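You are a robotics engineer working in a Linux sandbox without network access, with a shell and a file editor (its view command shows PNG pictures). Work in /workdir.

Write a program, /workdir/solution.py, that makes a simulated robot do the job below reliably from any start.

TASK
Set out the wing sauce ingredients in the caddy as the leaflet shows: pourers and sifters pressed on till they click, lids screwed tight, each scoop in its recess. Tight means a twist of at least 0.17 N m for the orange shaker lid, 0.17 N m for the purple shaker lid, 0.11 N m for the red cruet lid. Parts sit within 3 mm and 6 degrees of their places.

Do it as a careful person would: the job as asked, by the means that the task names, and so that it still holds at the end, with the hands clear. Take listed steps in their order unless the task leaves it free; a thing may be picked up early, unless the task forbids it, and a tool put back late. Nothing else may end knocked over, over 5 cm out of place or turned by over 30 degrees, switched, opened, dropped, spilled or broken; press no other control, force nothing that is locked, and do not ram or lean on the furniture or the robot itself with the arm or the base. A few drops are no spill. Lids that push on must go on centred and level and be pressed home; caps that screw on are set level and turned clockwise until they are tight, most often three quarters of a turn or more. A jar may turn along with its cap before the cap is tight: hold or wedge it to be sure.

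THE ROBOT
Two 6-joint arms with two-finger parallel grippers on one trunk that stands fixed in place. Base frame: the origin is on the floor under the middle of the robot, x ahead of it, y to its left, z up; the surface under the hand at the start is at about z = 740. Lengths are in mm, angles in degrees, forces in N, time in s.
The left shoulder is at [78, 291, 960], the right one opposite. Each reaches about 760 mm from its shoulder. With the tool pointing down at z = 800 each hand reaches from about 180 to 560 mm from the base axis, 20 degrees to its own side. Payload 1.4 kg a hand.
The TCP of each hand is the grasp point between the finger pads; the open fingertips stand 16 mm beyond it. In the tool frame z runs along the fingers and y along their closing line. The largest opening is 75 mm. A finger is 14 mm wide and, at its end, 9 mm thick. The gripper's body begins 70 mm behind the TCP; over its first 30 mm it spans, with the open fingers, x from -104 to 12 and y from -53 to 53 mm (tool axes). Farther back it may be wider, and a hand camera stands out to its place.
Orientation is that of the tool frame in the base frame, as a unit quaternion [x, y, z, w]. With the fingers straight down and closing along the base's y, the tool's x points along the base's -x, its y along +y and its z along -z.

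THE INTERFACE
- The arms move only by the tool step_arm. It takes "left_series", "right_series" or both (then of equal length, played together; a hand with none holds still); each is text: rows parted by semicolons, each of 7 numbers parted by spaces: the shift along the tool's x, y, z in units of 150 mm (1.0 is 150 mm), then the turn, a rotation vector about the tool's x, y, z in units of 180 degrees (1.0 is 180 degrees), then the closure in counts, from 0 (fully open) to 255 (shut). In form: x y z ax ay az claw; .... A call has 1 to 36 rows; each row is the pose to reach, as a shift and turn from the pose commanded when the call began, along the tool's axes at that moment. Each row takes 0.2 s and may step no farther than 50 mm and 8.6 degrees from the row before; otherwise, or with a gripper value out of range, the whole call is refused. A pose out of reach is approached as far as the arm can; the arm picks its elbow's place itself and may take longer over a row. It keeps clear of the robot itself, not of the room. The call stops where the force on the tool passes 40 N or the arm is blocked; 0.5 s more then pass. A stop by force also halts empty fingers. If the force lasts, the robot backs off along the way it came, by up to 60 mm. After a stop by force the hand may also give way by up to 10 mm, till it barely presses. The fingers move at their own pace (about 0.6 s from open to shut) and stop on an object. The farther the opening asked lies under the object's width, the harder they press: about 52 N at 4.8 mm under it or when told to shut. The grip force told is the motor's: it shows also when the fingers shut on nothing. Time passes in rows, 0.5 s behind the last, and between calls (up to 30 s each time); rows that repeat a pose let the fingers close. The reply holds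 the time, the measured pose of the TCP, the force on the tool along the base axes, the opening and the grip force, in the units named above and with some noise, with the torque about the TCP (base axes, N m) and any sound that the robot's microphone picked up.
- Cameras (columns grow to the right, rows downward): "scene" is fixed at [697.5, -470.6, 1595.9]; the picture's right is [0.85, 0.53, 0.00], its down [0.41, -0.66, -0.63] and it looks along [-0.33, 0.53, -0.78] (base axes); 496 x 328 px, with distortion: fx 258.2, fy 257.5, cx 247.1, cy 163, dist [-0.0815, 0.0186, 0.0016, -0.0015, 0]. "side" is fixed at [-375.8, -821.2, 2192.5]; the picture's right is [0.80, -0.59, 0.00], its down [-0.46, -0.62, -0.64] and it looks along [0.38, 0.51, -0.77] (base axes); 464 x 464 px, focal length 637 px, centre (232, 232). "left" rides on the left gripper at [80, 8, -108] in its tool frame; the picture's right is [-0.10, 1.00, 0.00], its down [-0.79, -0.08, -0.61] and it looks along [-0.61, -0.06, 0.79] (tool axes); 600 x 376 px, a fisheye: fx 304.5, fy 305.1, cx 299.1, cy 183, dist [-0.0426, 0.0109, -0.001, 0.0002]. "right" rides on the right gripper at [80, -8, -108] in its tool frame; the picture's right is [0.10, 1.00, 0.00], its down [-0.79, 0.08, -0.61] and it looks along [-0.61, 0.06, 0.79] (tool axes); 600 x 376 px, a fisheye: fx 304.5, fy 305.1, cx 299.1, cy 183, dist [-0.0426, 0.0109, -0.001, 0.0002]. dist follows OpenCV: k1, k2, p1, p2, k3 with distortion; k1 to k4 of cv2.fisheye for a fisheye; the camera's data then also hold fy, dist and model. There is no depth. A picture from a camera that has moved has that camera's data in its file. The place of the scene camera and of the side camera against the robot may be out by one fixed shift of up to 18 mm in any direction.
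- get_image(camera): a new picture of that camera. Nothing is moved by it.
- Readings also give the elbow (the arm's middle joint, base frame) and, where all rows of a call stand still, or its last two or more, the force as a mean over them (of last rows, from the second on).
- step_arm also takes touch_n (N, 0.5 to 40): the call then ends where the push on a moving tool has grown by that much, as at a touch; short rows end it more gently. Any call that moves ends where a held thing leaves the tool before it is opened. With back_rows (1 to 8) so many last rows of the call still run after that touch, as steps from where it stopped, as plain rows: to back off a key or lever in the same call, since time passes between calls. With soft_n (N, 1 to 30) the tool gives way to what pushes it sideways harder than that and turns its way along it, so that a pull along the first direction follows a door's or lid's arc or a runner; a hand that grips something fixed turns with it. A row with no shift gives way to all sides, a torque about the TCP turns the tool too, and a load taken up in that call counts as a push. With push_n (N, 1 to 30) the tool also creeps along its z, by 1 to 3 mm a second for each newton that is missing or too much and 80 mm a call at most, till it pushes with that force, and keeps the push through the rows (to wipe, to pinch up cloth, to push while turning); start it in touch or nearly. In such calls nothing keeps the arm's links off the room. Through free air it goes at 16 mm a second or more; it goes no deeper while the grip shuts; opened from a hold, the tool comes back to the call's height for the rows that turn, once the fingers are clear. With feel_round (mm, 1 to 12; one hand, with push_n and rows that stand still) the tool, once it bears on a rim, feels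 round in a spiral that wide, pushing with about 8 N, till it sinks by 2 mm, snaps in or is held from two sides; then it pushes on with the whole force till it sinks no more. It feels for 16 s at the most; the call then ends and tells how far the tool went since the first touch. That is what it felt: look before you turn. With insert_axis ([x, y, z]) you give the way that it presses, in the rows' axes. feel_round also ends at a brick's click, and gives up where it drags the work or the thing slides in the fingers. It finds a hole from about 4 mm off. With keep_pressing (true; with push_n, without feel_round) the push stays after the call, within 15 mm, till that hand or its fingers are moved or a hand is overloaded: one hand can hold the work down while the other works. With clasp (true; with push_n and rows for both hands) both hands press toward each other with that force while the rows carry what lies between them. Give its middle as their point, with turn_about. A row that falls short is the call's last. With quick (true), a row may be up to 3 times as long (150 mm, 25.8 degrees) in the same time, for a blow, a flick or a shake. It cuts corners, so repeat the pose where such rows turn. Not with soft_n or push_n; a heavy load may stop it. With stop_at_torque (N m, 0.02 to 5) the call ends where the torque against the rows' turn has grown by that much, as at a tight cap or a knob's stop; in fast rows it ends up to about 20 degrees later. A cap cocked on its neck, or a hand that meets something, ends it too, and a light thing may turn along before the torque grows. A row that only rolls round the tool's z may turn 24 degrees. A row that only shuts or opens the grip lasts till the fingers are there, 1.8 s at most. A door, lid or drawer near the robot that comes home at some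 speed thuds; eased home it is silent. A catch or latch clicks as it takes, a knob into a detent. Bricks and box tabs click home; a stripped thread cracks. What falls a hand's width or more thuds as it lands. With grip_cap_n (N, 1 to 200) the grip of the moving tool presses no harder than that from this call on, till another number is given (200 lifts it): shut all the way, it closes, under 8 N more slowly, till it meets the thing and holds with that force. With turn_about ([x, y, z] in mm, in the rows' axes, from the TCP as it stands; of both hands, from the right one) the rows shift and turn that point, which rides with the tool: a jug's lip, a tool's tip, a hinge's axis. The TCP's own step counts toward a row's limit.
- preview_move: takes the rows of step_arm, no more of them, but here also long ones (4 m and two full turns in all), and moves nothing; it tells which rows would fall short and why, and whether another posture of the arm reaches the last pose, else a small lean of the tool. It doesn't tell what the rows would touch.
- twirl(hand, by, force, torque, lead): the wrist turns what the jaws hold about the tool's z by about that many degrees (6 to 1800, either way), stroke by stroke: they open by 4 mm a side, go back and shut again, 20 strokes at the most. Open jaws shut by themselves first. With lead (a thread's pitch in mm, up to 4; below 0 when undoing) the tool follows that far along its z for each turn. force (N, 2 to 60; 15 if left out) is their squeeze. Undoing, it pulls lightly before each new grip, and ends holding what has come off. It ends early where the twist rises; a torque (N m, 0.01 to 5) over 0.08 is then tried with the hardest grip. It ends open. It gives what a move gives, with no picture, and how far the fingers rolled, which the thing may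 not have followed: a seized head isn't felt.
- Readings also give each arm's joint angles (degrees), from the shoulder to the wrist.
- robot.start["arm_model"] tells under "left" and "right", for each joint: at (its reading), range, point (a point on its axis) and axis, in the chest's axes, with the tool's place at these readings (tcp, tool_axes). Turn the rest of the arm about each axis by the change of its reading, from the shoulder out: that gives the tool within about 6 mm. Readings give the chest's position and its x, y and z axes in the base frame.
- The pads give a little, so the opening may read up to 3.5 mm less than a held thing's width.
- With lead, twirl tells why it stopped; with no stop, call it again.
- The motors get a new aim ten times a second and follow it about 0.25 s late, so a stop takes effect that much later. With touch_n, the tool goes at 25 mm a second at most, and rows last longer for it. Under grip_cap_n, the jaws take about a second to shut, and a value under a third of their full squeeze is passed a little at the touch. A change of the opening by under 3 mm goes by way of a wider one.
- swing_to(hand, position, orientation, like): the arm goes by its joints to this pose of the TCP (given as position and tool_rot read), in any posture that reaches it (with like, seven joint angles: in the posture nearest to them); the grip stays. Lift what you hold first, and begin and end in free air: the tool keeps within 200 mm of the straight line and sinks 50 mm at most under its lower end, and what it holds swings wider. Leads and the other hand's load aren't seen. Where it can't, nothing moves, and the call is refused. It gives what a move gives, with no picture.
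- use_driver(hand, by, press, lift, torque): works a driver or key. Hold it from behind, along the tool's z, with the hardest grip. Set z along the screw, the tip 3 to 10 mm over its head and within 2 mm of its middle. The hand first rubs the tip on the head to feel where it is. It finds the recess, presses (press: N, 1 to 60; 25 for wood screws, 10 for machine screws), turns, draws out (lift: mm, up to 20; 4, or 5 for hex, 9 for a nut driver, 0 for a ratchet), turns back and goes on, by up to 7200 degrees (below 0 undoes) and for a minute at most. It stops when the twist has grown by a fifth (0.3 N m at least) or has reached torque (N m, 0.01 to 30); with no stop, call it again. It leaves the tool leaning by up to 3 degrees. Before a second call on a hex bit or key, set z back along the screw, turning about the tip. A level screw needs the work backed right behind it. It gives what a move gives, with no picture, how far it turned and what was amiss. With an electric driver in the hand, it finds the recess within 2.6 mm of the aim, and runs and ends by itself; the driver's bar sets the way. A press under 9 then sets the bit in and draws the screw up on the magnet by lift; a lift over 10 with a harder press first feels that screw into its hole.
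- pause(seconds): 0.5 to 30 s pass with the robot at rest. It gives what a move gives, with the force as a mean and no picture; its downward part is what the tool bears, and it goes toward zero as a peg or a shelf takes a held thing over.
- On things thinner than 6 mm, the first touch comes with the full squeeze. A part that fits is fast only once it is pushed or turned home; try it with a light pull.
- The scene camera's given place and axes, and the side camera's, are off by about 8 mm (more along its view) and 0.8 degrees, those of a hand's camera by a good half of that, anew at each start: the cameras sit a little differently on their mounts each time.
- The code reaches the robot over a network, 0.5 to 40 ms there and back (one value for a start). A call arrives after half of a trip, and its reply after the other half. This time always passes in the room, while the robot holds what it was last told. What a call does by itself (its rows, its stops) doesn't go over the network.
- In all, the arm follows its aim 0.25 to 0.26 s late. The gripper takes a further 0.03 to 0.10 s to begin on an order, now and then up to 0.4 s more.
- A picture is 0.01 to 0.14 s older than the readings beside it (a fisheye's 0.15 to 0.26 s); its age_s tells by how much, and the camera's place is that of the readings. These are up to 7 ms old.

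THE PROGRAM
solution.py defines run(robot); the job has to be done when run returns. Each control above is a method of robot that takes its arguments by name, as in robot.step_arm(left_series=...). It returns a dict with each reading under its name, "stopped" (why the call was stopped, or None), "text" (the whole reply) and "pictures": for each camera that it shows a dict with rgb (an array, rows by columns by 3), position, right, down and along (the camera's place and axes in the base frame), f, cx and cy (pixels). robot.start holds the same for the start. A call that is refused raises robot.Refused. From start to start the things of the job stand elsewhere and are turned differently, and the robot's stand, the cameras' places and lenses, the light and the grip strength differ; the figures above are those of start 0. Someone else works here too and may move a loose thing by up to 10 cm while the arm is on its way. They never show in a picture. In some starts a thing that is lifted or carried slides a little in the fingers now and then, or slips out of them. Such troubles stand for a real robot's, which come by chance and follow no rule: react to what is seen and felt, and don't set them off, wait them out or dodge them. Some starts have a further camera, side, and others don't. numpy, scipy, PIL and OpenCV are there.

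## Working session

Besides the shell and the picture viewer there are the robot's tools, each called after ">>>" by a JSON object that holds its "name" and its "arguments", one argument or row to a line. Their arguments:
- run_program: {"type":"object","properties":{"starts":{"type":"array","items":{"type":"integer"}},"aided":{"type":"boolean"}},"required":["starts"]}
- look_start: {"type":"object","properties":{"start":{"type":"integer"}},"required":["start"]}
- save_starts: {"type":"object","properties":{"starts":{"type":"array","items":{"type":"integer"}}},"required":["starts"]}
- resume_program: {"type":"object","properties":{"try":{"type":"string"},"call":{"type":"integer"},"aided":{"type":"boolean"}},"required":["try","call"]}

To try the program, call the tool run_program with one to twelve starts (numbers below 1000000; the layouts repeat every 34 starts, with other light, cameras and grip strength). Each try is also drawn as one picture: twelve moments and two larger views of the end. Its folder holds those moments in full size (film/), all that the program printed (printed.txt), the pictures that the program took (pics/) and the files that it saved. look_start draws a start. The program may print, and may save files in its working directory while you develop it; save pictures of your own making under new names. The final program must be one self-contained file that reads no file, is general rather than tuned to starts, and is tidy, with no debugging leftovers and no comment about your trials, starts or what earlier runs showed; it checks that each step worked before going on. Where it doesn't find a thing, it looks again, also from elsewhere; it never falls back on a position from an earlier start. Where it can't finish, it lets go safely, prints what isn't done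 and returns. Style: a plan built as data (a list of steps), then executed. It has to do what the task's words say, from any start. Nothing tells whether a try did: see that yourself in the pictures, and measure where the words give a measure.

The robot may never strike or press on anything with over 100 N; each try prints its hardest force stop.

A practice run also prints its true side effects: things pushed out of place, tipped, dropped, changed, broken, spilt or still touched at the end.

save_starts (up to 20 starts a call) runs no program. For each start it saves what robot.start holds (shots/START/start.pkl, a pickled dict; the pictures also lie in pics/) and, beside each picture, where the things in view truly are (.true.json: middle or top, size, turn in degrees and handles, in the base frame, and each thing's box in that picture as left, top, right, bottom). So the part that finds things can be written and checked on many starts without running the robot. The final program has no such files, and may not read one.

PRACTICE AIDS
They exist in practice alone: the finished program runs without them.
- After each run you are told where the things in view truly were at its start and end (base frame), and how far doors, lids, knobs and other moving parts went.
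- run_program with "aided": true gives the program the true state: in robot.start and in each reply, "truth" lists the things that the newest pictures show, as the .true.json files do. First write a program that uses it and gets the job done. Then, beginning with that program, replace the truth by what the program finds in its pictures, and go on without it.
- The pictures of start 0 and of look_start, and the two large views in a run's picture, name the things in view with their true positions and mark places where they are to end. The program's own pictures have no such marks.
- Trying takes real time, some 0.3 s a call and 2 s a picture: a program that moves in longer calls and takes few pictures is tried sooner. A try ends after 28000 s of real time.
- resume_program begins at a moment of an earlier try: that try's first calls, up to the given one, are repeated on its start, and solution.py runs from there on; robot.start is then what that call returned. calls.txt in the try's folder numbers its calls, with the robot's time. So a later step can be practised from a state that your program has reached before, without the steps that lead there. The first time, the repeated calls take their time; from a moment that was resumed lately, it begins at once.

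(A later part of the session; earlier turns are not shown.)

```bash
cd /workdir && cat src/00_geometry.py src/01_vision.py
```

```text
"""Sets out the wing sauce caddy as its leaflet shows.

Both arms are first calibrated against the caddy with their hand cameras. Every thing is then
found in the pictures by fitting a model of its edges, and the steps of PLAN are carried out,
each one checked and tried again where it did not work. Lengths are in mm, angles in degrees.
"""
from dataclasses import dataclass, field, replace

import cv2
import numpy as np
from scipy.spatial.transform import Rotation

# ---------------------------------------------------------------------------- geometry

TABLE_Z = 740.0
UP = np.array([0.0, 0.0, 1.0])


def axis_turn(axis, angle):
    """Rotation about x (0), y (1) or z (2); takes arrays of angles too."""
    a = np.radians(angle)
    i, j = (axis + 1) % 3, (axis + 2) % 3
    rot = np.zeros(np.shape(a) + (3, 3))
    rot[..., axis, axis] = 1
    rot[..., i, i] = rot[..., j, j] = np.cos(a)
    rot[..., j, i] = np.sin(a)
    rot[..., i, j] = -np.sin(a)
    return rot


def rx(angle):
    return axis_turn(0, angle)


def ry(angle):
    return axis_turn(1, angle)


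def rz(angle):
    return axis_turn(2, angle)


def turn(vector):
    vector = np.asarray(vector, float)
    flat = Rotation.from_rotvec(np.radians(vector.reshape(-1, 3))).as_matrix()
    return flat.reshape(vector.shape[:-1] + (3, 3))


def turn_vector(rot):
    flat = Rotation.from_matrix(rot.reshape(-1, 3, 3)).as_rotvec(degrees=True)
    return flat.reshape(rot.shape[:-2] + (3,))


def pose(rot=np.eye(3), place=(0.0, 0.0, 0.0)):
    place = np.asarray(place, float)
    out = np.zeros(np.broadcast_shapes(rot.shape[:-2], place.shape[:-1]) + (4, 4))
    out[..., :3, :3], out[..., :3, 3], out[..., 3, 3] = rot, place, 1
    return out


def shift(x, y, z):
    return pose(place=(x, y, z))


def rotate(rot, vector):
    return (rot @ np.asarray(vector, float)[..., None])[..., 0]


def inverse(frame):
    back = np.swapaxes(frame[..., :3, :3], -1, -2)
    return pose(back, -rotate(back, frame[..., :3, 3]))


def apply(frame, points):
    """Points (n x 3, or one) seen through a frame, or through each of many frames."""
    points = np.asarray(points, float)
    if points.ndim == 1:
        return frame[..., :3, :3] @ points + frame[..., :3, 3]
    return points @ np.swapaxes(frame[..., :3, :3], -1, -2) + frame[..., None, :3, 3]


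def twist(frame):
    return np.concatenate([frame[..., :3, 3], turn_vector(frame[..., :3, :3])], -1)


def from_twist(six):
    six = np.asarray(six, float)
    return pose(turn(six[..., 3:]), six[..., :3])


def norm(vector):
    return np.linalg.norm(vector, axis=-1)


def unit(vector):
    return vector / (norm(vector)[..., None] + 1e-12)


def wrap(angle, period=360.0):
    return (angle + period / 2) % period - period / 2


def yaw_of(frame):
    return np.degrees(np.arctan2(frame[..., 1, 0] - frame[..., 0, 1], frame[..., 0, 0] + frame[..., 1, 1]))


def lean_of(frame):
    return np.degrees(np.arccos(np.clip(frame[..., 2, 2], -1, 1)))


def upright(frame):
    return pose(rz(yaw_of(frame)), frame[..., :3, 3])


def between(start, end, count):
    """Poses on the straight way from start (left out) to end."""
    part = np.arange(1, count + 1)[:, None] / count
    swing = turn_vector(start[:3, :3].T @ end[:3, :3])
    return pose(start[:3, :3] @ turn(part * swing), start[:3, 3] + part * (end[:3, 3] - start[:3, 3]))


# ---------------------------------------------------------------------------- kinematics

SIDE = {"left": 1.0, "right": -1.0}
DOWN = np.diag([-1.0, 1.0, -1.0])
JOINT_LOW = np.array([-148.0, -88.0, 2.0, -88.0, 2.0, -118.0])
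JOINT_HIGH = np.array([173.0, 118.0, 175.0, 88.0, 178.0, 118.0])
UPPER_ARM, FOREARM, WRIST, HAND = (0, 0, 264.0), (245.0, 0, 60.0), (0, 0, -74.0), (-44.0, 0, -166.3)


def shoulder(hand):
    return np.array([60.0, 300.0 * SIDE[hand], 960.0])


def forward(hand, q):
    """Tool pose at these joint angles, and the places of shoulder, elbow and both wrist joints."""
    q, side = np.asarray(q, float), SIDE[hand]
    rot = rz(-side * q[..., 0])
    chain = [shoulder(hand) + rot @ [20.0, 0, 0]]
    for angle, link in ((q[..., 1], UPPER_ARM), (q[..., 2] - 90, FOREARM), (q[..., 3] - 90, WRIST)):
        rot = rot @ ry(angle)
        chain.append(chain[-1] + rot @ link)
    rot = rot @ rx(side * (q[..., 4] - 90)) @ rz(side * q[..., 5])
    return pose(rot @ DOWN, chain[-1] + rot @ HAND), np.stack(chain, -2)


def joints_for(hand, tool):
    """Joint angles of a tool pose with the elbow up; NaN where it is too far."""
    side = SIDE[hand]
    wrist = apply(tool, HAND) - shoulder(hand)
    pan = np.degrees(np.arctan2(wrist[..., 1], wrist[..., 0]))
    rot = rz(-pan) @ tool[..., :3, :3] @ DOWN
    pitch = np.arctan2(rot[..., 0, 2], rot[..., 2, 2])
    out = np.hypot(wrist[..., 0], wrist[..., 1]) - 20 - WRIST[2] * np.sin(pitch)
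    up = wrist[..., 2] - WRIST[2] * np.cos(pitch)
    upper, fore = UPPER_ARM[2], np.hypot(FOREARM[0], FOREARM[2])
    cosine = (out ** 2 + up ** 2 - upper ** 2 - fore ** 2) / (2 * upper * fore)
    bend = np.arccos(np.where(np.abs(cosine) <= 1, cosine, np.nan))
    lift = np.degrees(np.arctan2(out, up) - np.arctan2(fore * np.sin(bend), upper + fore * np.cos(bend)))
    elbow = np.degrees(bend + np.arctan2(FOREARM[2], FOREARM[0]))
    sideways = -np.degrees(np.arcsin(np.clip(rot[..., 1, 2], -1, 1)))
    roll = np.degrees(np.arctan2(rot[..., 1, 0], rot[..., 1, 1]))
    return np.stack([-side * pan, lift, elbow, np.degrees(pitch) + 180 - lift - elbow,
                     90 + side * sideways, side * roll], -1)


def tool_pose(place, heading, tilt):
    """The tool with a level closing line, its fingers leaning by tilt toward the heading."""
    return pose(rz(heading) @ ry(-np.asarray(tilt, float)) @ DOWN, place)


def bearing(hand, place):
    away = np.asarray(place)[..., :2] - shoulder(hand)[:2]
    return np.degrees(np.arctan2(away[..., 1], away[..., 0]))


def nominal_mount(hand):
    """Where a hand's camera is said to be, in the tool's frame."""
    side = SIDE[hand]
    return pose(rz(5.61 * side) @ ry(-37.74) @ rz(90), (79.7, 7.8 * side, -108.3))

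# ---------------------------------------------------------------------------- pictures


def sample(image, uv, mode=cv2.INTER_LINEAR):
    """Image values at the pixel places uv (... x 2); zero outside."""
    flat = np.asarray(uv, np.float32).reshape(-1, 2)
    count = len(flat)
    flat = np.concatenate([flat, np.zeros((-count % 1024 or 1024 * (count == 0), 2), np.float32)])
    values = cv2.remap(image, flat.reshape(-1, 1024, 2), None, mode)
    return values.reshape((-1,) + image.shape[2:])[:count].reshape(np.shape(uv)[:-1] + image.shape[2:])


class Shot:
    """One picture of a hand's fisheye camera."""

    def __init__(self, picture, hand, opening=75.0):
        self.hand, self.opening = hand, opening
        self.rgb = picture["rgb"].astype(np.float32)
        self.focal = np.array([picture["f"], picture["fy"]])
        self.centre = np.array([picture["cx"], picture["cy"]])
        self.dist = np.array(picture["dist"], float)
        axes = Rotation.from_matrix(np.array([picture[k] for k in ("right", "down", "along")], float).T)
        self.camera = pose(axes.as_matrix(), picture["position"])
        self.joints = joints_for(hand, self.camera @ inverse(nominal_mount(hand)))
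        rows, columns = np.indices(self.rgb.shape[:2])
        self.lit = np.hypot(columns - self.centre[0], rows - self.centre[1]) < 1.02 * self.focal[0]
        self.lit[:2] = self.lit[-2:] = self.lit[:, :2] = self.lit[:, -2:] = False
        self.clear = self.lit.astype(np.uint8)
        self._slopes = {}

    def project(self, points):
        """Pixels of points given in the camera's frame."""
        radius = np.hypot(points[..., 0], points[..., 1]) + 1e-9
        angle = np.arctan2(radius, points[..., 2])
        bent = angle * (1 + np.polyval(np.r_[self.dist[::-1], 0], np.minimum(angle, 1.6) ** 2))
        return points[..., :2] * (bent / radius)[..., None] * self.focal + self.centre

    def rays(self, uv):
        flat = (np.asarray(uv, float) - self.centre) / self.focal
        angle = bent = norm(flat) + 1e-9
        for _ in range(6):
            angle = bent / (1 + np.polyval(np.r_[self.dist[::-1], 0], angle ** 2))
        return np.concatenate([flat * (np.sin(angle) / bent)[..., None], np.cos(angle)[..., None]], -1)

    def pixels(self, points):
        """Pixels of points given in the base frame."""
        return self.project((points - self.camera[:3, 3]) @ self.camera[:3, :3])

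    def on_plane(self, uv, height):
        """Where the rays of these pixels meet a level plane."""
        rays = self.rays(uv) @ self.camera[:3, :3].T
        return self.camera[:3, 3] + rays * ((height - self.camera[2, 3]) / np.minimum(rays[..., 2], -1e-3))[..., None]

    def slopes(self, blur):
        """Colour gradients along columns and rows, as parts of the local brightness."""
        if blur not in self._slopes:
            soft = cv2.GaussianBlur(self.rgb, (0, 0), blur)
            level = cv2.GaussianBlur(self.rgb.mean(2), (0, 0), blur + 1)[..., None] + 25
            self._slopes[blur] = [cv2.Sobel(soft, cv2.CV_32F, dx, 1 - dx, scale=(blur + 0.6) / 8) / level
                                  for dx in (1, 0)]
        return self._slopes[blur]

    def forget(self):
        self._slopes = {}


@dataclass
class Edges:
    """Sample points on a model's edges: place, direction, the way inward, colour step and weight."""
    places: np.ndarray
    along: np.ndarray
    inward: np.ndarray
    step: np.ndarray
    weight: np.ndarray

    def __getitem__(self, chosen):
        return Edges(*(column[chosen] for column in vars(self).values()))

    def __len__(self):
        return len(self.places)

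    @staticmethod
    def of(places, along, inward, step=(0, 0, 0), weight=1.0):
        """A step of zero stands for any change of colour."""
        full = [np.broadcast_to(np.asarray(v, float), places.shape) for v in (along, inward, step)]
        return Edges(places, *full[:2], unit(full[2]), np.broadcast_to(weight, len(places)))

    @staticmethod
    def join(parts):
        return Edges(*(np.concatenate(columns) for columns in zip(*(vars(p).values() for p in parts))))


@dataclass
class Fit:
    """A model's pose in the camera's frame and how well the picture bears it out."""
    frame: np.ndarray
    information: np.ndarray
    support: float
    seen: float
    surprise: float


def edge_pixels(shot, edges, frame):
    """Pixels of the edge points, their inward normals and how they move with the model's twist."""
    uv = shot.project(apply(frame, edges.places))
    tangent = shot.project(apply(frame, edges.places + 0.01 * edges.along)) - uv
    inward = shot.project(apply(frame, edges.places + 0.01 * edges.inward)) - uv
    normal = unit(tangent[:, ::-1] * [1, -1])
    normal *= np.where((normal * inward).sum(1) < 0, -1, 1)[:, None]
    moved = shot.project(apply(frame @ from_twist(0.01 * np.eye(6)), edges.places))
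    return uv, normal, (moved - uv).transpose(1, 2, 0) / 0.01


def edge_strength(shot, blur, uv, normal, step):
    """How strongly the picture shows each edge (last but one axis of uv) at these pixels."""
    by_column, by_row = (sample(slope, uv) for slope in shot.slopes(blur))
    nx, ny = normal[:, :1].astype(np.float32), normal[:, 1:].astype(np.float32)
    across, along = by_column * nx + by_row * ny, by_row * nx - by_column * ny
    size = np.sqrt(np.einsum("...k,...k->...", across, across))
    strength = np.where(step.any(1), np.einsum("...nk,nk->...n", across, step.astype(np.float32)), size)
    return np.maximum(strength - 0.5 * np.sqrt(np.einsum("...k,...k->...", along, along)), 0)


def nearest_edges(shot, uv, normal, step, reach):
    """Offsets along the normals to the best edge within reach, and the strengths there."""
    offsets = np.arange(-reach - 0.5, reach + 0.51, 0.5)
    strength = edge_strength(shot, 0.7, uv + offsets[:, None, None] * normal, normal, step)
    before, here, after = strength[:-2], strength[1:-1], strength[2:]
    peak = (here >= before) & (here > after)
    merit = peak * here / (here + EDGE_STRENGTH) * np.exp(-0.7 * (offsets[1:-1, None] / reach) ** 2)
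    best, index = merit.argmax(0), np.arange(len(uv))
    found = merit[best, index] > 0
    offsets = offsets[1:-1][best]
    low, middle, high = edge_strength(shot, 0.7, uv + (offsets + [[-1], [0], [1]])[..., None] * normal, normal, step)
    fine = np.clip(0.5 * (low - high) / np.minimum(low - 2 * middle + high, -1e-6), -0.5, 0.5)
    return offsets + fine, here[best, index] * found


EDGE_STRENGTH = 0.06


def search(shot, edges, frame, root, rng):
    """The twist, within the spread whose root is given, that lays the edges best on the picture's."""
    edges = edges[::1 + len(edges) // 160]
    uv, normal, motion = edge_pixels(shot, edges, frame)
    motion = (motion @ root).astype(np.float32)
    across = np.einsum("nd,ndk->nk", normal, motion)
    if np.sqrt((across ** 2).sum(1).mean()) < 0.7:
        return np.zeros(6)
    mean, spread, best = np.zeros(6), 1.2 * np.eye(6), np.zeros(6)
    for count in (1500, 700, 500, 400, 300):
        pixels = np.sqrt(((across @ spread) ** 2).sum(1).mean())
        blur = 0.7 if pixels < 3 else 1.5 if pixels < 9 else 2.5
        tries = np.vstack([best, mean + rng.standard_normal((count, 6)) @ spread.T]).astype(np.float32)
        at = (tries @ motion.reshape(-1, 6).T).reshape(len(tries), -1, 2) + uv.astype(np.float32)
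        strength = edge_strength(shot, blur, at, normal, edges.step)
        shown = np.where(sample(shot.clear, at, cv2.INTER_NEAREST), strength / (strength + EDGE_STRENGTH), 0.25)
        merit = shown @ edges.weight / edges.weight.sum() - 0.004 * (tries ** 2).sum(1)
        order = np.argsort(-merit)[:count // 25]
        best, mean = tries[order[0]], tries[order[:6]].mean(0)
        spread = np.linalg.cholesky(np.cov(tries[order].T) + 0.1 * spread @ spread.T)
        if pixels < 0.8:
            break
    return root @ best


def locate(shot, model, frame, sigma, hidden=None):
    """Fits a model, expected at frame (camera's frame) within sigma, to the edges in a picture.

    sigma holds six deviations (shift and turn in the model's axes) or their covariance. model
    gives its edges as seen from an eye; hidden tells which points (camera's frame) are covered.
    """
    covariance = np.diag(np.square(sigma)) if np.ndim(sigma) == 1 else sigma
    prior, root, expected = np.linalg.inv(covariance), np.linalg.cholesky(covariance), frame

    def in_view(at):
        edges = model(inverse(at)[:3, 3])
        points = apply(at, edges.places)
        clear = sample(shot.clear, shot.project(points), cv2.INTER_NEAREST) > 0
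        if hidden is not None:
            clear &= ~hidden(points)
        return edges[clear], edges.weight[clear].sum() / max(edges.weight.sum(), 1e-9)

    for stage, reach in enumerate((None, 2.5, 2.0, 1.5, 1.5)):
        edges, seen = in_view(frame)
        if len(edges) < 10:
            return Fit(expected, np.zeros((6, 6)), 0.0, 0.0, 0.0)
        if reach is None:
            frame = frame @ from_twist(search(shot, edges, frame, root, np.random.default_rng(stage)))
            continue
        uv, normal, motion = edge_pixels(shot, edges, frame)
        slope = np.einsum("nd,ndk->nk", normal, motion)
        offset, strength = nearest_edges(shot, uv, normal, edges.step, reach)
        trust = strength / (strength + EDGE_STRENGTH)
        away, change = twist(inverse(expected) @ frame), np.zeros(6)
        for scale in (reach / 2, 0.7, 0.5, 0.5):
            weight = 2.0 * edges.weight * trust ** 2 / (1 + ((offset - slope @ change) / scale) ** 2)
            information = slope.T @ (slope * weight[:, None])
            change = np.linalg.solve(information + prior, slope.T @ (weight * offset) - prior @ away)
        frame = frame @ from_twist(change)
    agrees = np.minimum(2 * trust, 1) * np.exp(-0.5 * ((offset - slope @ change) / 0.8) ** 2)
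    away = twist(inverse(expected) @ frame)
    return Fit(frame, information, float(agrees @ edges.weight / edges.weight.sum()), float(seen),
               float(np.sqrt(away @ prior @ away)))
```

```bash
cd /workdir && cat src/02_shapes.py src/03_calibration.py dev/t1.py dev/base.py
```

```text
# ---------------------------------------------------------------------------- shapes


@dataclass(frozen=True)
class Block:
    """An upright prism with rounded corners; its foot is narrower all round by taper."""
    width: float
    depth: float
    corner: float
    low: float
    high: float
    x: float = 0.0
    y: float = 0.0
    taper: float = 0.0

    def distance(self, points):
        """Signed distance of points from the block."""
        height = points[..., 2]
        over_x = np.abs(points[..., 0] - self.x) - self.width / 2 + self.corner
        over_y = np.abs(points[..., 1] - self.y) - self.depth / 2 + self.corner
        side = np.hypot(np.maximum(over_x, 0), np.maximum(over_y, 0)) - self.corner
        side += np.minimum(np.maximum(over_x, over_y), 0)
        if self.taper:
            side += self.taper * np.clip((self.high - height) / (self.high - self.low), 0, 1)
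        level = np.maximum(self.low - height, height - self.high)
        return np.hypot(np.maximum(side, 0), np.maximum(level, 0)) + np.minimum(np.maximum(side, level), 0)

    def outline(self, count):
        """Points spread evenly round the top face, and their outward normals."""
        a, b = self.width / 2 - self.corner, self.depth / 2 - self.corner
        arc = np.pi / 2 * self.corner + 1e-6
        marks = np.cumsum([0, 2 * b, arc, 2 * a, arc, 2 * b, arc, 2 * a, arc]) + 1e-9 * np.arange(9)
        way = (np.arange(count) + 0.5) / count * marks[-1]
        angle = np.interp(way, marks, np.pi / 2 * np.array([0, 0, 1, 1, 2, 2, 3, 3, 4]))
        normal = np.stack([np.cos(angle), np.sin(angle), 0 * angle], -1)
        core = np.stack([np.interp(way, marks, a * np.array([1, 1, 1, -1, -1, -1, -1, 1, 1])) + self.x,
                         np.interp(way, marks, b * np.array([-1, 1, 1, 1, 1, -1, -1, -1, -1])) + self.y,
                         np.full(count, self.high)], -1)
        return core + self.corner * normal, normal

    def rim(self, count, step=(0, 0, 0), weight=1.0):
        places, normal = self.outline(count)
        return Edges.of(places, np.cross(UP, normal), -normal, step, weight)

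    def foot(self, count, eye, step=(0, 0, 0), weight=1.0):
        """The part of the lower edge that faces the eye."""
        places, normal = self.outline(count)
        places = places - self.taper * normal - (self.high - self.low) * UP
        return Edges.of(places, np.cross(UP, normal), -normal, step, weight)[self.facing(count, eye) > 0]

    def facing(self, count, eye):
        places, normal = self.outline(count)
        return ((eye - places) * (normal - UP * self.taper / (self.high - self.low))).sum(1)

    def limbs(self, count, eye, step=(0, 0, 0), weight=1.0):
        """The upright edges of the silhouette."""
        places, normal = self.outline(120)
        facing = self.facing(120, eye) > 0
        turning = np.flatnonzero(facing != np.roll(facing, 1))
        down = -self.taper * normal[turning] - (self.high - self.low) * UP
        part = np.linspace(0.12, 0.88, count)[:, None, None]
        return Edges.of((places[turning] + part * down).reshape(-1, 3), np.tile(unit(down), (count, 1)),
                        np.tile(-normal[turning], (count, 1)), step, weight)

    def crosses(self, eye, points, margin=0.0, beyond=False):
        """Whether the block lies between the eye and each point (or on the ray behind it)."""
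        way = points - eye
        rise = np.where(np.abs(way[:, 2]) < 1e-6, 1e-6, way[:, 2])
        ends = (np.array([[self.low - margin], [self.high + margin]]) - eye[2]) / rise
        near, far = np.clip(np.sort(ends, 0), *((1, 3) if beyond else (0, 1)))
        part = near + np.linspace(0.02, 0.98, 10)[:, None] * (far - near)
        return (far > near) & (self.distance(eye + part[..., None] * way).min(0) < margin)


def disc(diameter, low, high, **more):
    return Block(diameter, diameter, diameter / 2, low, high, **more)


def square(side, corner, low, high, **more):
    return Block(side, side, corner, low, high, **more)


# The caddy's frame: origin under its middle, x along the row of wells, y toward the wells.
DECK_Z, RIM_Z, STEP_Y, WELL_Y, LABEL_Y, BOWL_Y, FOOT_Y = 18.0, 33.8, 40.0, 74.2, 31.3, -1.8, -95.8
COLUMNS = (-125.9, -63.9, -2.9, 63.1, 129.1)
CADDY_BLOCKS = (Block(324, 220, 0, 0, DECK_Z), Block(324, 70, 0, 0, RIM_Z, y=75))
WELLS = tuple(square(side, corner, 0, RIM_Z, x=x, y=WELL_Y) for x, side, corner in
              zip(COLUMNS, (43.6, 48.7, 43.9, 52.7, 46.8), (21.8, 24.35, 7, 7, 7)))
LABELS = tuple(Block(56.6, 13.8, 0, 0, DECK_Z, x=x, y=LABEL_Y) for x in COLUMNS)
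LABEL_STEPS = ((-1, -0.3, 0.5), (-1, -0.2, 0), (-0.5, -1, -0.5), (-1, -0.9, 0.3), (-0.5, -1, -0.5))
RECESSES = tuple(disc(size, 0, DECK_Z, x=x, y=y) for x, bowl in zip(COLUMNS[1:], (33.4, 24.5, 29.2, 40.8))
                 for size, y in ((bowl, BOWL_Y), (12.0, FOOT_Y)))
DARKER = (-1, -1, -0.6)


def caddy_edges(eye):
    parts = [label.rim(28, step) for label, step in zip(LABELS, LABEL_STEPS)]
    parts += [well.rim(28, DARKER) for well in WELLS]
    parts += [recess.rim(18 if recess.width > 20 else 10, DARKER) for recess in RECESSES]
    deck = CADDY_BLOCKS[0].rim(90, weight=0.5)
    parts += [deck[deck.places[:, 1] < STEP_Y], CADDY_BLOCKS[1].rim(70, weight=0.5)]
    edges = Edges.join(parts)
    return edges[(edges.places[:, 2] > DECK_Z) | ~CADDY_BLOCKS[1].crosses(eye, edges.places, 0.7)]


# A finger's outline in the tool's frame, y counted outward from its pad.
FINGER_FRONT = np.array([[6.5, 2.3, 15.45], [7.05, 6.45, -10.7], [7.5, 23.15, -52.45]])
FINGER_BACK = np.array([[-7.0, 0, 15.5], [-17.7, 0, 3.3], [-52.9, 1.7, -40.0]])
FINGER_ROOT = np.array([[9, 0, -62], [9, 25, -62], [-70, 0, -62], [-70, 25, -62], [-20, 23, -48]])


def on_finger(points, side, opening):
    return (points + [0, opening / 2, 0]) * [1, side, 1]


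def finger_edges(opening):
    parts = []
    for side in (-1, 1):
        front, back = on_finger(FINGER_FRONT, side, opening), on_finger(FINGER_BACK, side, opening)
        for line, count, inward in ((front[:2], 12, -side), (front[1:], 14, -side), (back[:2], 5, side),
                                    (back[1:], 17, side)):
            places = line[0] + np.linspace(0.1, 0.8 if inward == side else 0.9, count)[:, None] * (line[1] - line[0])
            parts.append(Edges.of(places, unit(line[1] - line[0]), (0, inward, 0), (-1, -1, -1)))
        tip = on_finger(np.array([[7.0, 0.7, 15.7]]), side, opening)
        parts.append(Edges.of(tip, (0, 1, 0), (0, 0, -1), (-1, -1, -1), 4.0))
    return Edges.join(parts)


def gripper_hulls(opening):
    """Corner points of the convex pieces of the gripper that its camera sees."""
    front, back = FINGER_FRONT, FINGER_BACK
    pieces = [np.vstack([front[:2], back[:2], [[7, 0, 16], [7, 0, -11], [-29, 0, -11]]]),
              np.vstack([front[1:], back[2:], FINGER_ROOT, [[7, 0, -11], [-29, 0, -11]]])]
    hulls = [on_finger(piece, side, opening) for piece in pieces for side in (-1, 1)]
    bar = np.array([[x, y, z] for x in (9, -20) for y in (-40, 25) for z in (-60, -70)])
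    body = np.array([[x, y, z] for x in (15, -104) for y in (-56, 56) for z in (-68, -120)])
    return hulls + [on_finger(bar, -1, opening), body]

# ---------------------------------------------------------------------------- calibration

# How the true arm may differ from its readings: (count, deviation) of each kind of error.
ARM_ERRORS = {"base_shift": (3, 5.0), "base_lean": (2, 0.8), "zero": (6, 2.0), "sag": (3, 0.8), "slack": (6, 0.12),
              "length": (3, 0.7), "lens_shift": (3, 4.0), "lens_turn": (3, 0.35), "drift": (6, 0.07)}
ERROR_SIGMA = np.concatenate([[sigma] * count for count, sigma in ARM_ERRORS.values()])
ERROR_SPLITS = np.cumsum([count for count, _ in ARM_ERRORS.values()])[:-1]


def true_camera(hand, q, play, errors):
    """Where a hand's camera truly is at these joint readings; play is the side each gear lies on."""
    e, side = dict(zip(ARM_ERRORS, np.split(errors, ERROR_SPLITS, -1))), SIDE[hand]
    tool, chain = forward(hand, q)
    out = (np.vstack([chain[:3], apply(tool, (-44, 0, -110))]) - chain[0]) @ rz(-side * q[0])[:, 0]
    levers = np.array([(out[3] + 0.9 * out[2] + 1.2 * out[1]) / 1000, (out[3] + 0.9 * out[2] - 1.9 * out[1]) / 500,
                       (out[3] - out[2]) / 100])
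    q = q + e["zero"] + e["slack"] * play + e["drift"]
    q[..., 1:4] += e["sag"] * levers
    rot = rx(e["base_lean"][..., 0]) @ ry(e["base_lean"][..., 1]) @ rz(-side * q[..., 0])
    place = shoulder(hand) + e["base_shift"] + rot @ [20.0, 0, 0]
    for k, (angle, link) in enumerate(((q[..., 1], UPPER_ARM), (q[..., 2] - 90, FOREARM), (q[..., 3] - 90, WRIST))):
        rot = rot @ ry(angle)
        place = place + rot @ link + e["length"][..., k:k + 1] * (rot @ unit(np.array(link)))
    rot = rot @ rx(side * (q[..., 4] - 90)) @ rz(side * q[..., 5])
    return pose(rot @ DOWN, place + rot @ HAND) @ nominal_mount(hand) @ pose(turn(e["lens_turn"]), e["lens_shift"])


class Calibration:
    """A Kalman filter over both arms' errors and the caddy's place, fed by pictures of the caddy."""

    def __init__(self):
        size = len(ERROR_SIGMA)
        self.part = {hand: slice(k * size, (k + 1) * size) for k, hand in enumerate(SIDE)}
        self.sigma = np.r_[ERROR_SIGMA, ERROR_SIGMA, 300.0, 300.0, 90.0]
        self.state, self.covariance = np.zeros(len(self.sigma)), np.diag(self.sigma ** 2)
        self.mount = {hand: nominal_mount(hand) for hand in SIDE}
        self.last = {}

    @staticmethod
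    def _caddy(state):
        return pose(rz(state[..., -1]), np.stack([state[..., -3], state[..., -2], TABLE_Z + 0 * state[..., -1]], -1))

    @property
    def caddy(self):
        return self._caddy(self.state)

    def camera(self, hand, q, play):
        return true_camera(hand, q, play, self.state[self.part[hand]])

    def tool(self, hand, q, play):
        return self.camera(hand, q, play) @ inverse(self.mount[hand])

    def travel(self, hand, q):
        """The small errors that no model explains fade and come anew as the arm moves."""
        moved = np.abs(q - self.last.get(hand, q))
        keep = np.exp(-moved / 8 - norm(moved) / 40)
        drift = np.arange(self.part[hand].stop - 6, self.part[hand].stop)
        self.state[drift] *= keep
        self.covariance[drift] *= keep[:, None]
        self.covariance[:, drift] *= keep
        self.covariance[drift, drift] += (1 - keep ** 2) * self.sigma[drift] ** 2 + 0.01 ** 2
        self.last[hand] = q

    def loosen(self, shift_by, turn_by):
        """The caddy may have moved by about this much."""
        self.covariance[-3:, -3:] += np.diag(np.square([shift_by, shift_by, turn_by]))

    def _view(self, shot, around):
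        """The caddy in the camera's frame at a state, and how its twist goes with the state."""
        states = around + np.vstack([np.zeros(len(around)), 1e-3 * np.eye(len(around))])
        views = inverse(true_camera(shot.hand, shot.joints, shot.play, states[:, self.part[shot.hand]]))
        views = views @ self._caddy(states)
        return views[0], twist(inverse(views[0]) @ views[1:]).T / 1e-3

    def expect(self, shot):
        self.travel(shot.hand, shot.joints)
        view, slope = self._view(shot, self.state)
        return view, slope @ self.covariance @ slope.T

    def update(self, shot, fit, around=None):
        self.travel(shot.hand, shot.joints)
        around = self.state if around is None else around
        view, slope = self._view(shot, around)
        miss = twist(inverse(view) @ fit.frame) - slope @ (self.state - around)
        noise = 2 * np.linalg.inv(fit.information + 1e-4 * np.eye(6))
        gain = self.covariance @ slope.T @ np.linalg.inv(slope @ self.covariance @ slope.T + noise)
        self.state = self.state + gain @ miss
        self.covariance = self.covariance - gain @ slope @ self.covariance
        self.covariance = (self.covariance + self.covariance.T) / 2

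    def start_over(self, sightings):
        """Solves anew from (shot, fit) pairs, however far the arms are out."""
        caddy = sightings[0][0].camera @ sightings[0][1].frame
        around = np.r_[np.zeros(len(self.sigma) - 3), caddy[:2, 3], yaw_of(caddy)]
        for _ in range(3):
            self.state = np.r_[np.zeros(len(around) - 3), around[-3:]]
            self.covariance, self.last = np.diag(self.sigma ** 2), {}
            for shot, fit in sightings:
                self.update(shot, fit, around)
            around = self.state


def cover_gripper(shot, mount, margin=2.5):
    """Marks the pixels that the hand's own gripper covers."""
    shot.clear = shot.lit.astype(np.uint8)
    part = np.linspace(0, 1, 5)[:, None, None, None]
    for hull in gripper_hulls(shot.opening):
        points = (hull[:, None] + part * (hull[None] - hull[:, None])).reshape(-1, 3)
        corners = cv2.convexHull(np.round(8 * shot.project(apply(inverse(mount), points))).astype(np.int32))
        cv2.fillConvexPoly(shot.clear, corners, 0, shift=3)
        cv2.polylines(shot.clear, [corners], True, 0, int(2 * margin), shift=3)


def find_mount(shots):
    """The camera's true place on the gripper, from the fingers' outlines in some of its pictures."""
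    nominal, total, moment = nominal_mount(shots[0].hand), np.zeros((6, 6)), np.zeros(6)
    sigma = np.array([5, 4, 5, 0.3, 0.3, 0.3])
    fits = [locate(shot, lambda eye: finger_edges(shot.opening), inverse(nominal), sigma) for shot in shots]
    best = max(fit.support for fit in fits)
    for fit in fits:
        if fit.support > best - 0.12:
            total += fit.information
            moment += fit.information @ twist(nominal @ fit.frame)
    return inverse(from_twist(np.linalg.solve(total + 1e-6 * np.eye(6), moment))) @ nominal


LABEL_HUES = {0: (195, 232, 0.3), 1: (85, 170, 0.2), 3: (245, 310, 0.25), 4: (335, 371, 0.45)}


def label_spots(shot):
    """Pixels of the coloured patches that could be the caddy's labels, by column."""
    soft = cv2.GaussianBlur(shot.rgb, (0, 0), 1.2)
    hue, saturation, value = cv2.split(cv2.cvtColor(soft / 255, cv2.COLOR_RGB2HSV))
    spots = []
    for column, (low, high, least) in LABEL_HUES.items():
        patch = ((hue - low) % 360 < high - low) & (saturation > least) & (value > 0.1) & (shot.clear > 0)
        patch = cv2.morphologyEx(patch.astype(np.uint8), cv2.MORPH_CLOSE, np.ones((7, 7), np.uint8))
        for contour in cv2.findContours(patch, cv2.RETR_EXTERNAL, cv2.CHAIN_APPROX_NONE)[0]:
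            if len(contour) < 20:
                continue
            flat = shot.on_plane(contour[:, 0], TABLE_Z + DECK_Z)[:, :2].astype(np.float32)
            middle, size, _ = cv2.minAreaRect(flat)
            if 38 < max(size) < 80 and 5 < min(size) < 28:
                spots.append((column, np.r_[middle, TABLE_Z + DECK_Z]))
    return spots


def find_caddy(shot, hidden=None):
    """Looks for the caddy anywhere in a picture, by pairs of its coloured labels."""
    spots, guesses = label_spots(shot), []
    marks = np.array([[x, LABEL_Y, DECK_Z] for x in COLUMNS])
    for first, start in spots:
        for second, end in spots:
            if first < second and abs(norm(end - start) / (COLUMNS[second] - COLUMNS[first]) - 1) < 0.2:
                rot = rz(np.degrees(np.arctan2(end[1] - start[1], end[0] - start[0])))
                frame = pose(rot, (start + end) / 2 - rot @ (marks[first] + marks[second]) / 2)
                agree = [(column, at) for column, at in spots if norm(apply(frame, marks[column]) - at) < 16]
                guesses.append((len(agree), second - first, frame, agree))
    best = None
    for _, _, frame, agree in sorted(guesses, key=lambda guess: guess[:2], reverse=True)[:3]:
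        frame, points = inverse(shot.camera) @ frame, marks[[column for column, _ in agree]]
        seen = shot.pixels(np.array([at for _, at in agree]))
        wide = np.diag(np.array([40, 40, 20, 3, 3, 8.0]) ** -2)
        for _ in range(2):
            uv, _, motion = edge_pixels(shot, Edges.of(points, UP, UP), frame)
            slope = motion.reshape(-1, 6) / 2.5
            covariance = np.linalg.inv(slope.T @ slope + wide)
            frame = frame @ from_twist(covariance @ slope.T @ (seen - uv).ravel() / 2.5)
        fit = locate(shot, caddy_edges, frame, covariance, hidden)
        fit = locate(shot, caddy_edges, fit.frame, covariance / 6, hidden)
        if best is None or fit.support > best.support:
            best = fit
        if best.support > 0.75:
            break
    return best if best is not None and best.support > 0.55 and best.seen > 0.2 else None

import sys,pickle,time; sys.path[:0]=['/workdir','/workdir/tools']
from lib import *; from mont import mont; from layouts import truth
np.set_printoptions(precision=2,suppress=True,linewidth=170)
def draw(shot,edges,frame,k=1):
    im=cv2.resize((shot.rgb*(0.6+0.4*shot.clear[...,None])+(1-shot.clear[...,None])*[0,30,0]).clip(0,255).astype(np.uint8),None,fx=k,fy=k)
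    if frame is not None:
      for u in shot.project(apply(frame,edges(inverse(frame)[:3,3]).places)): cv2.circle(im,(int((u[0]+.5)*k),int((u[1]+.5)*k)),0 if k<2 else 1,(0,255,0),-1)
    return im
if __name__=='__main__':
  ims=[];lab=[]
  for s in range(34):
    st=pickle.load(open(f'shots/{s}/start.pkl','rb')); c=truth(s)['bamboo caddy']; F=pose(rz(c['yaw']),[*c['centre'][:2],740]); o=''
    for h in SIDE:
        t=time.time(); S=Shot(st['pictures'][h],h); M=find_mount([S]); cover_gripper(S,M); f=find_caddy(S)
        nl=int(sample(S.clear,S.pixels(apply(F,np.array([[x,LABEL_Y,18] for x in COLUMNS]))),0).sum())
        o+=f' | {nl} '+('none' if f is None else f'{f.support:.2f} {f.seen:.2f} {twist(inverse(F)@S.camera@f.frame).round(0)}')+f' {time.time()-t:.1f}s'
        if (f is None and nl>=3) or (f and f.support<0.7) or s==0: ims.append(draw(S,caddy_edges,f and f.frame)); lab.append(f'{s}{h}')
    print(s,o)
  mont(ims[:9],'view/a.png',3,labels=lab)
import numpy as np, pickle, time, cv2
from scipy.spatial.transform import Rotation as Rot
np.set_printoptions(precision=2,suppress=True,linewidth=170)
SIDE={'left':1.0,'right':-1.0}
def rx(a):
    c,s=np.cos(np.radians(a)),np.sin(np.radians(a)); return np.array([[1,0,0],[0,c,-s],[0,s,c]])
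def ry(a):
    c,s=np.cos(np.radians(a)),np.sin(np.radians(a)); return np.array([[c,0,s],[0,1,0],[-s,0,c]])
def rz(a):
    c,s=np.cos(np.radians(a)),np.sin(np.radians(a)); return np.array([[c,-s,0],[s,c,0],[0,0,1]])
def pose(R=np.eye(3),p=(0,0,0)):
    T=np.eye(4); T[:3,:3]=R; T[:3,3]=p; return T
def inv(T): return pose(T[:3,:3].T,-T[:3,:3].T@T[:3,3])
def rotvec(R): return np.degrees(cv2.Rodrigues(np.ascontiguousarray(R))[0].ravel())
def turn(v): return cv2.Rodrigues(np.radians(np.array(v,float)))[0]
def apply(T,P): return np.asarray(P,float)@T[:3,:3].T+T[:3,3]
DOWN=np.diag([-1.,1,-1])
LO=np.array([-148,-88,2,-88,2,-118.]); HI=np.array([173,118,175,88,178,118.])
def fk(h,q,chain=False):
    s=SIDE[h]; R=rz(-s*q[0]); p=np.array([60,300*s,960.])+R@[20,0,0]; P=[p]
    R=R@ry(q[1]); p=p+R@[0,0,264]; P.append(p)
    R=R@ry(q[2]-90); p=p+R@[245,0,60]; P.append(p)
    R=R@ry(q[3]-90); p=p+R@[0,0,-74]; P.append(p)
    R=R@rx(s*(q[4]-90))@rz(s*q[5]); p=p+R@[-44,0,-166.3]
    T=pose(R@DOWN,p)
    return (T,P) if chain else T
def ik(h,T):
    s=SIDE[h]; W=apply(T,[-44,0,-166.3])-[60,300*s,960]
    a=np.degrees(np.arctan2(W[1],W[0])); M=rz(-a)@T[:3,:3]@DOWN
    b=-np.degrees(np.arcsin(np.clip(M[1,2],-1,1))); pit=np.degrees(np.arctan2(M[0,2],M[2,2])); c=np.degrees(np.arctan2(M[1,0],M[1,1]))
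    r=np.hypot(W[0],W[1])-20+74*np.sin(np.radians(pit)); z=W[2]+74*np.cos(np.radians(pit))
    L=np.hypot(245,60); d=np.hypot(r,z); k=(d*d-264**2-L*L)/(2*264*L)
    if abs(k)>1: return None
    e=np.arccos(k); q2=np.degrees(np.arctan2(r,z)-np.arctan2(L*np.sin(e),264+L*np.cos(e)))
    q4=np.degrees(e+np.arctan2(60,245))
    return np.array([-s*a,q2,q4,pit+180-q2-q4,90+s*b,s*c])
def ok(q,m=2): return q is not None and (q>LO+m).all() and (q<HI-m).all()
def tool(p,heading=0,tilt=0,roll=0):
    return pose(rz(heading)@ry(-tilt)@rz(roll)@DOWN,p)
def radial(h,p): return np.degrees(np.arctan2(p[1]-300*SIDE[h],p[0]-60))
def read(r,h): return pose(Rot.from_quat(r[h+'_tool_rot']).as_matrix(),r[h+'_position'])
def joints(r,h): return np.array(r[h+'_joint angles'])[[0,1,3,4,5,6]]
def cam_pose(p):
    R=np.array([p['right'],p['down'],p['along']],float).T; u,_,v=np.linalg.svd(R); return pose(u@v,p['position'])
def project(p,X):
    X=np.asarray(X,float); x,y,z=X[...,0],X[...,1],X[...,2]
    if p.get('model')=='fisheye':
        r=np.hypot(x,y)+1e-9; t=np.arctan2(r,z); k=p['dist']; t2=t*t
        d=t*(1+t2*(k[0]+t2*(k[1]+t2*(k[2]+t2*k[3]))))/r; u,v=x*d,y*d
    else:
        u,v=x/z,y/z
        if 'dist' in p:
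            k=p['dist']; r2=u*u+v*v; g=1+r2*(k[0]+r2*(k[1]+r2*k[4]))
            u,v=u*g+2*k[2]*u*v+k[3]*(r2+2*u*u),v*g+k[2]*(r2+2*v*v)+2*k[3]*u*v
    return np.stack([p['f']*u+p['cx'],p.get('fy',p['f'])*v+p['cy']],-1)
def rays(p,uv):
    uv=np.asarray(uv,float); u=(uv[...,0]-p['cx'])/p['f']; v=(uv[...,1]-p['cy'])/p['fy']; d=np.hypot(u,v)+1e-9; t=d.copy(); k=p['dist']
    for _ in range(8): t2=t*t; t=d/(1+t2*(k[0]+t2*(k[1]+t2*(k[2]+t2*k[3]))))
    return np.stack([u/d*np.sin(t),v/d*np.sin(t),np.cos(t)],-1)
class Bot:
    def __init__(s,robot):
        s.robot=robot; s.r=robot.start; s.cmd={h:read(s.r,h) for h in SIDE}; s.grip={h:0 for h in SIDE}; s.log=[]; s.pics=[]; s.truth=robot.start.get('truth')
    def call(s,name,**k):
        r=getattr(s.robot,name)(**k)
        if 'clock' in r: s.r=r
        s.log.append((name,k,{a:b for a,b in r.items() if a not in('pictures','left','right','scene','side')},{h:s.cmd[h].copy() for h in SIDE}))
        if r.get('stopped'): print('STOP',name,r['stopped'])
        return r
    def rows(s,h,Ts,grip=None,**k):
        if grip is not None: s.grip[h]=grip
        for i in range(0,len(Ts),36):
            A=inv(s.cmd[h]); out=[]
            for T in Ts[i:i+36]:
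                D=A@T; out.append(' '.join('%.5f'%v for v in [*D[:3,3]/150,*rotvec(D[:3,:3])/180])+' %d'%s.grip[h])
            s.cmd[h]=T.copy()
            r=s.call('step_arm',**{h+'_series':'; '.join(out)},**k)
            if r['stopped']: s.cmd[h]=read(r,h); break
        return r
    def line(s,h,T,step=30,hold=0,grip=None,ang=7,**k):
        A=s.cmd[h]; w=rotvec(A[:3,:3].T@T[:3,:3]); d=T[:3,3]-A[:3,3]
        n=int(max(np.linalg.norm(d)/step,np.linalg.norm(w)/ang))+1
        return s.rows(h,[pose(A[:3,:3]@turn(w*i/n),A[:3,3]+d*i/n) for i in range(1,n+1)]+[T]*hold,grip,**k)
    def joint(s,h,T,hold=0,grip=None):
        a,b=ik(h,s.cmd[h]),ik(h,T)
        if not ok(b): print('unreachable',T[:3,3],b); return None
        n=1
        while True:
            Ts=[fk(h,a+(b-a)*i/n) for i in range(n+1)]
            if all(np.linalg.norm(x[:3,3]-y[:3,3])<42 and np.linalg.norm(rotvec(x[:3,:3].T@y[:3,:3]))<7.5 for x,y in zip(Ts,Ts[1:])): break
            n+=1
        return s.rows(h,Ts[1:]+[T]*hold,grip)
    def look(s,c,tag=''):
        r=s.call('get_image',camera=c); p=dict(r['pictures'][c]); p.update(cam=c,tag=tag,r={a:b for a,b in s.r.items() if a not in('pictures','left','right','scene','side','truth','arm_model')},truth=r.get('truth'),cmd={h:s.cmd[h].copy() for h in SIDE}); s.pics.append(p); return p
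    def save(s):
        pickle.dump(dict(log=s.log,pics=s.pics,truth=s.truth),open('log.pkl','wb'))
def cam_mount(h):
    return pose(np.array([[-0.1*SIDE[h],0.995,0],[-0.7876,-0.079*SIDE[h],-0.611],[-0.608,-0.061*SIDE[h],0.7916]]).T,[80,8*SIDE[h],-108])
def aim(h,at,dist,heading=None,tilt=0,roll=0,off=20):
    """tool pose whose camera sees `at` at `dist`, `off` degrees from the tool's z"""
    heading=radial(h,at) if heading is None else heading
    T=tool([0,0,0],heading,tilt,roll); v=np.array([80,8*SIDE[h],-108])+dist*np.array([-np.sin(np.radians(off)),0,np.cos(np.radians(off))])
    T[:3,3]=np.array(at)-T[:3,:3]@v; return T
def ortho(p,C,F,xs,ys,z=0.):
    """picture p from camera pose C resampled on plane z of frame F (rows: ys, columns: xs)"""
    X,Y=np.meshgrid(xs,ys); P=np.stack([X,Y,np.full_like(X,z)],-1)
    uv=project(p,apply(inv(C)@F,P)).astype(np.float32)
    return cv2.remap(p['rgb'],uv[...,0],uv[...,1],cv2.INTER_CUBIC)
def grid(im,xs,ys,step=20):
    im=np.ascontiguousarray(im); o=im.copy()
    for x in range(-1000,1000,step):
        if min(xs)<=x<=max(xs): i=int(np.argmin(abs(xs-x))); cv2.line(o,(i,0),(i,im.shape[0]),(0,255,255),1); cv2.putText(im,str(x),(i+1,10),0,0.35,(255,255,255),1); cv2.putText(o,str(x),(i+1,10),0,0.35,(255,255,255),1)
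        if min(ys)<=x<=max(ys): i=int(np.argmin(abs(ys-x))); cv2.line(o,(0,i),(im.shape[1],i),(0,255,255),1); cv2.putText(im,str(x),(0,i-1),0,0.35,(255,255,255),1); cv2.putText(o,str(x),(0,i-1),0,0.35,(255,255,255),1)
    return cv2.addWeighted(im,0.8,o,0.2,0)
```

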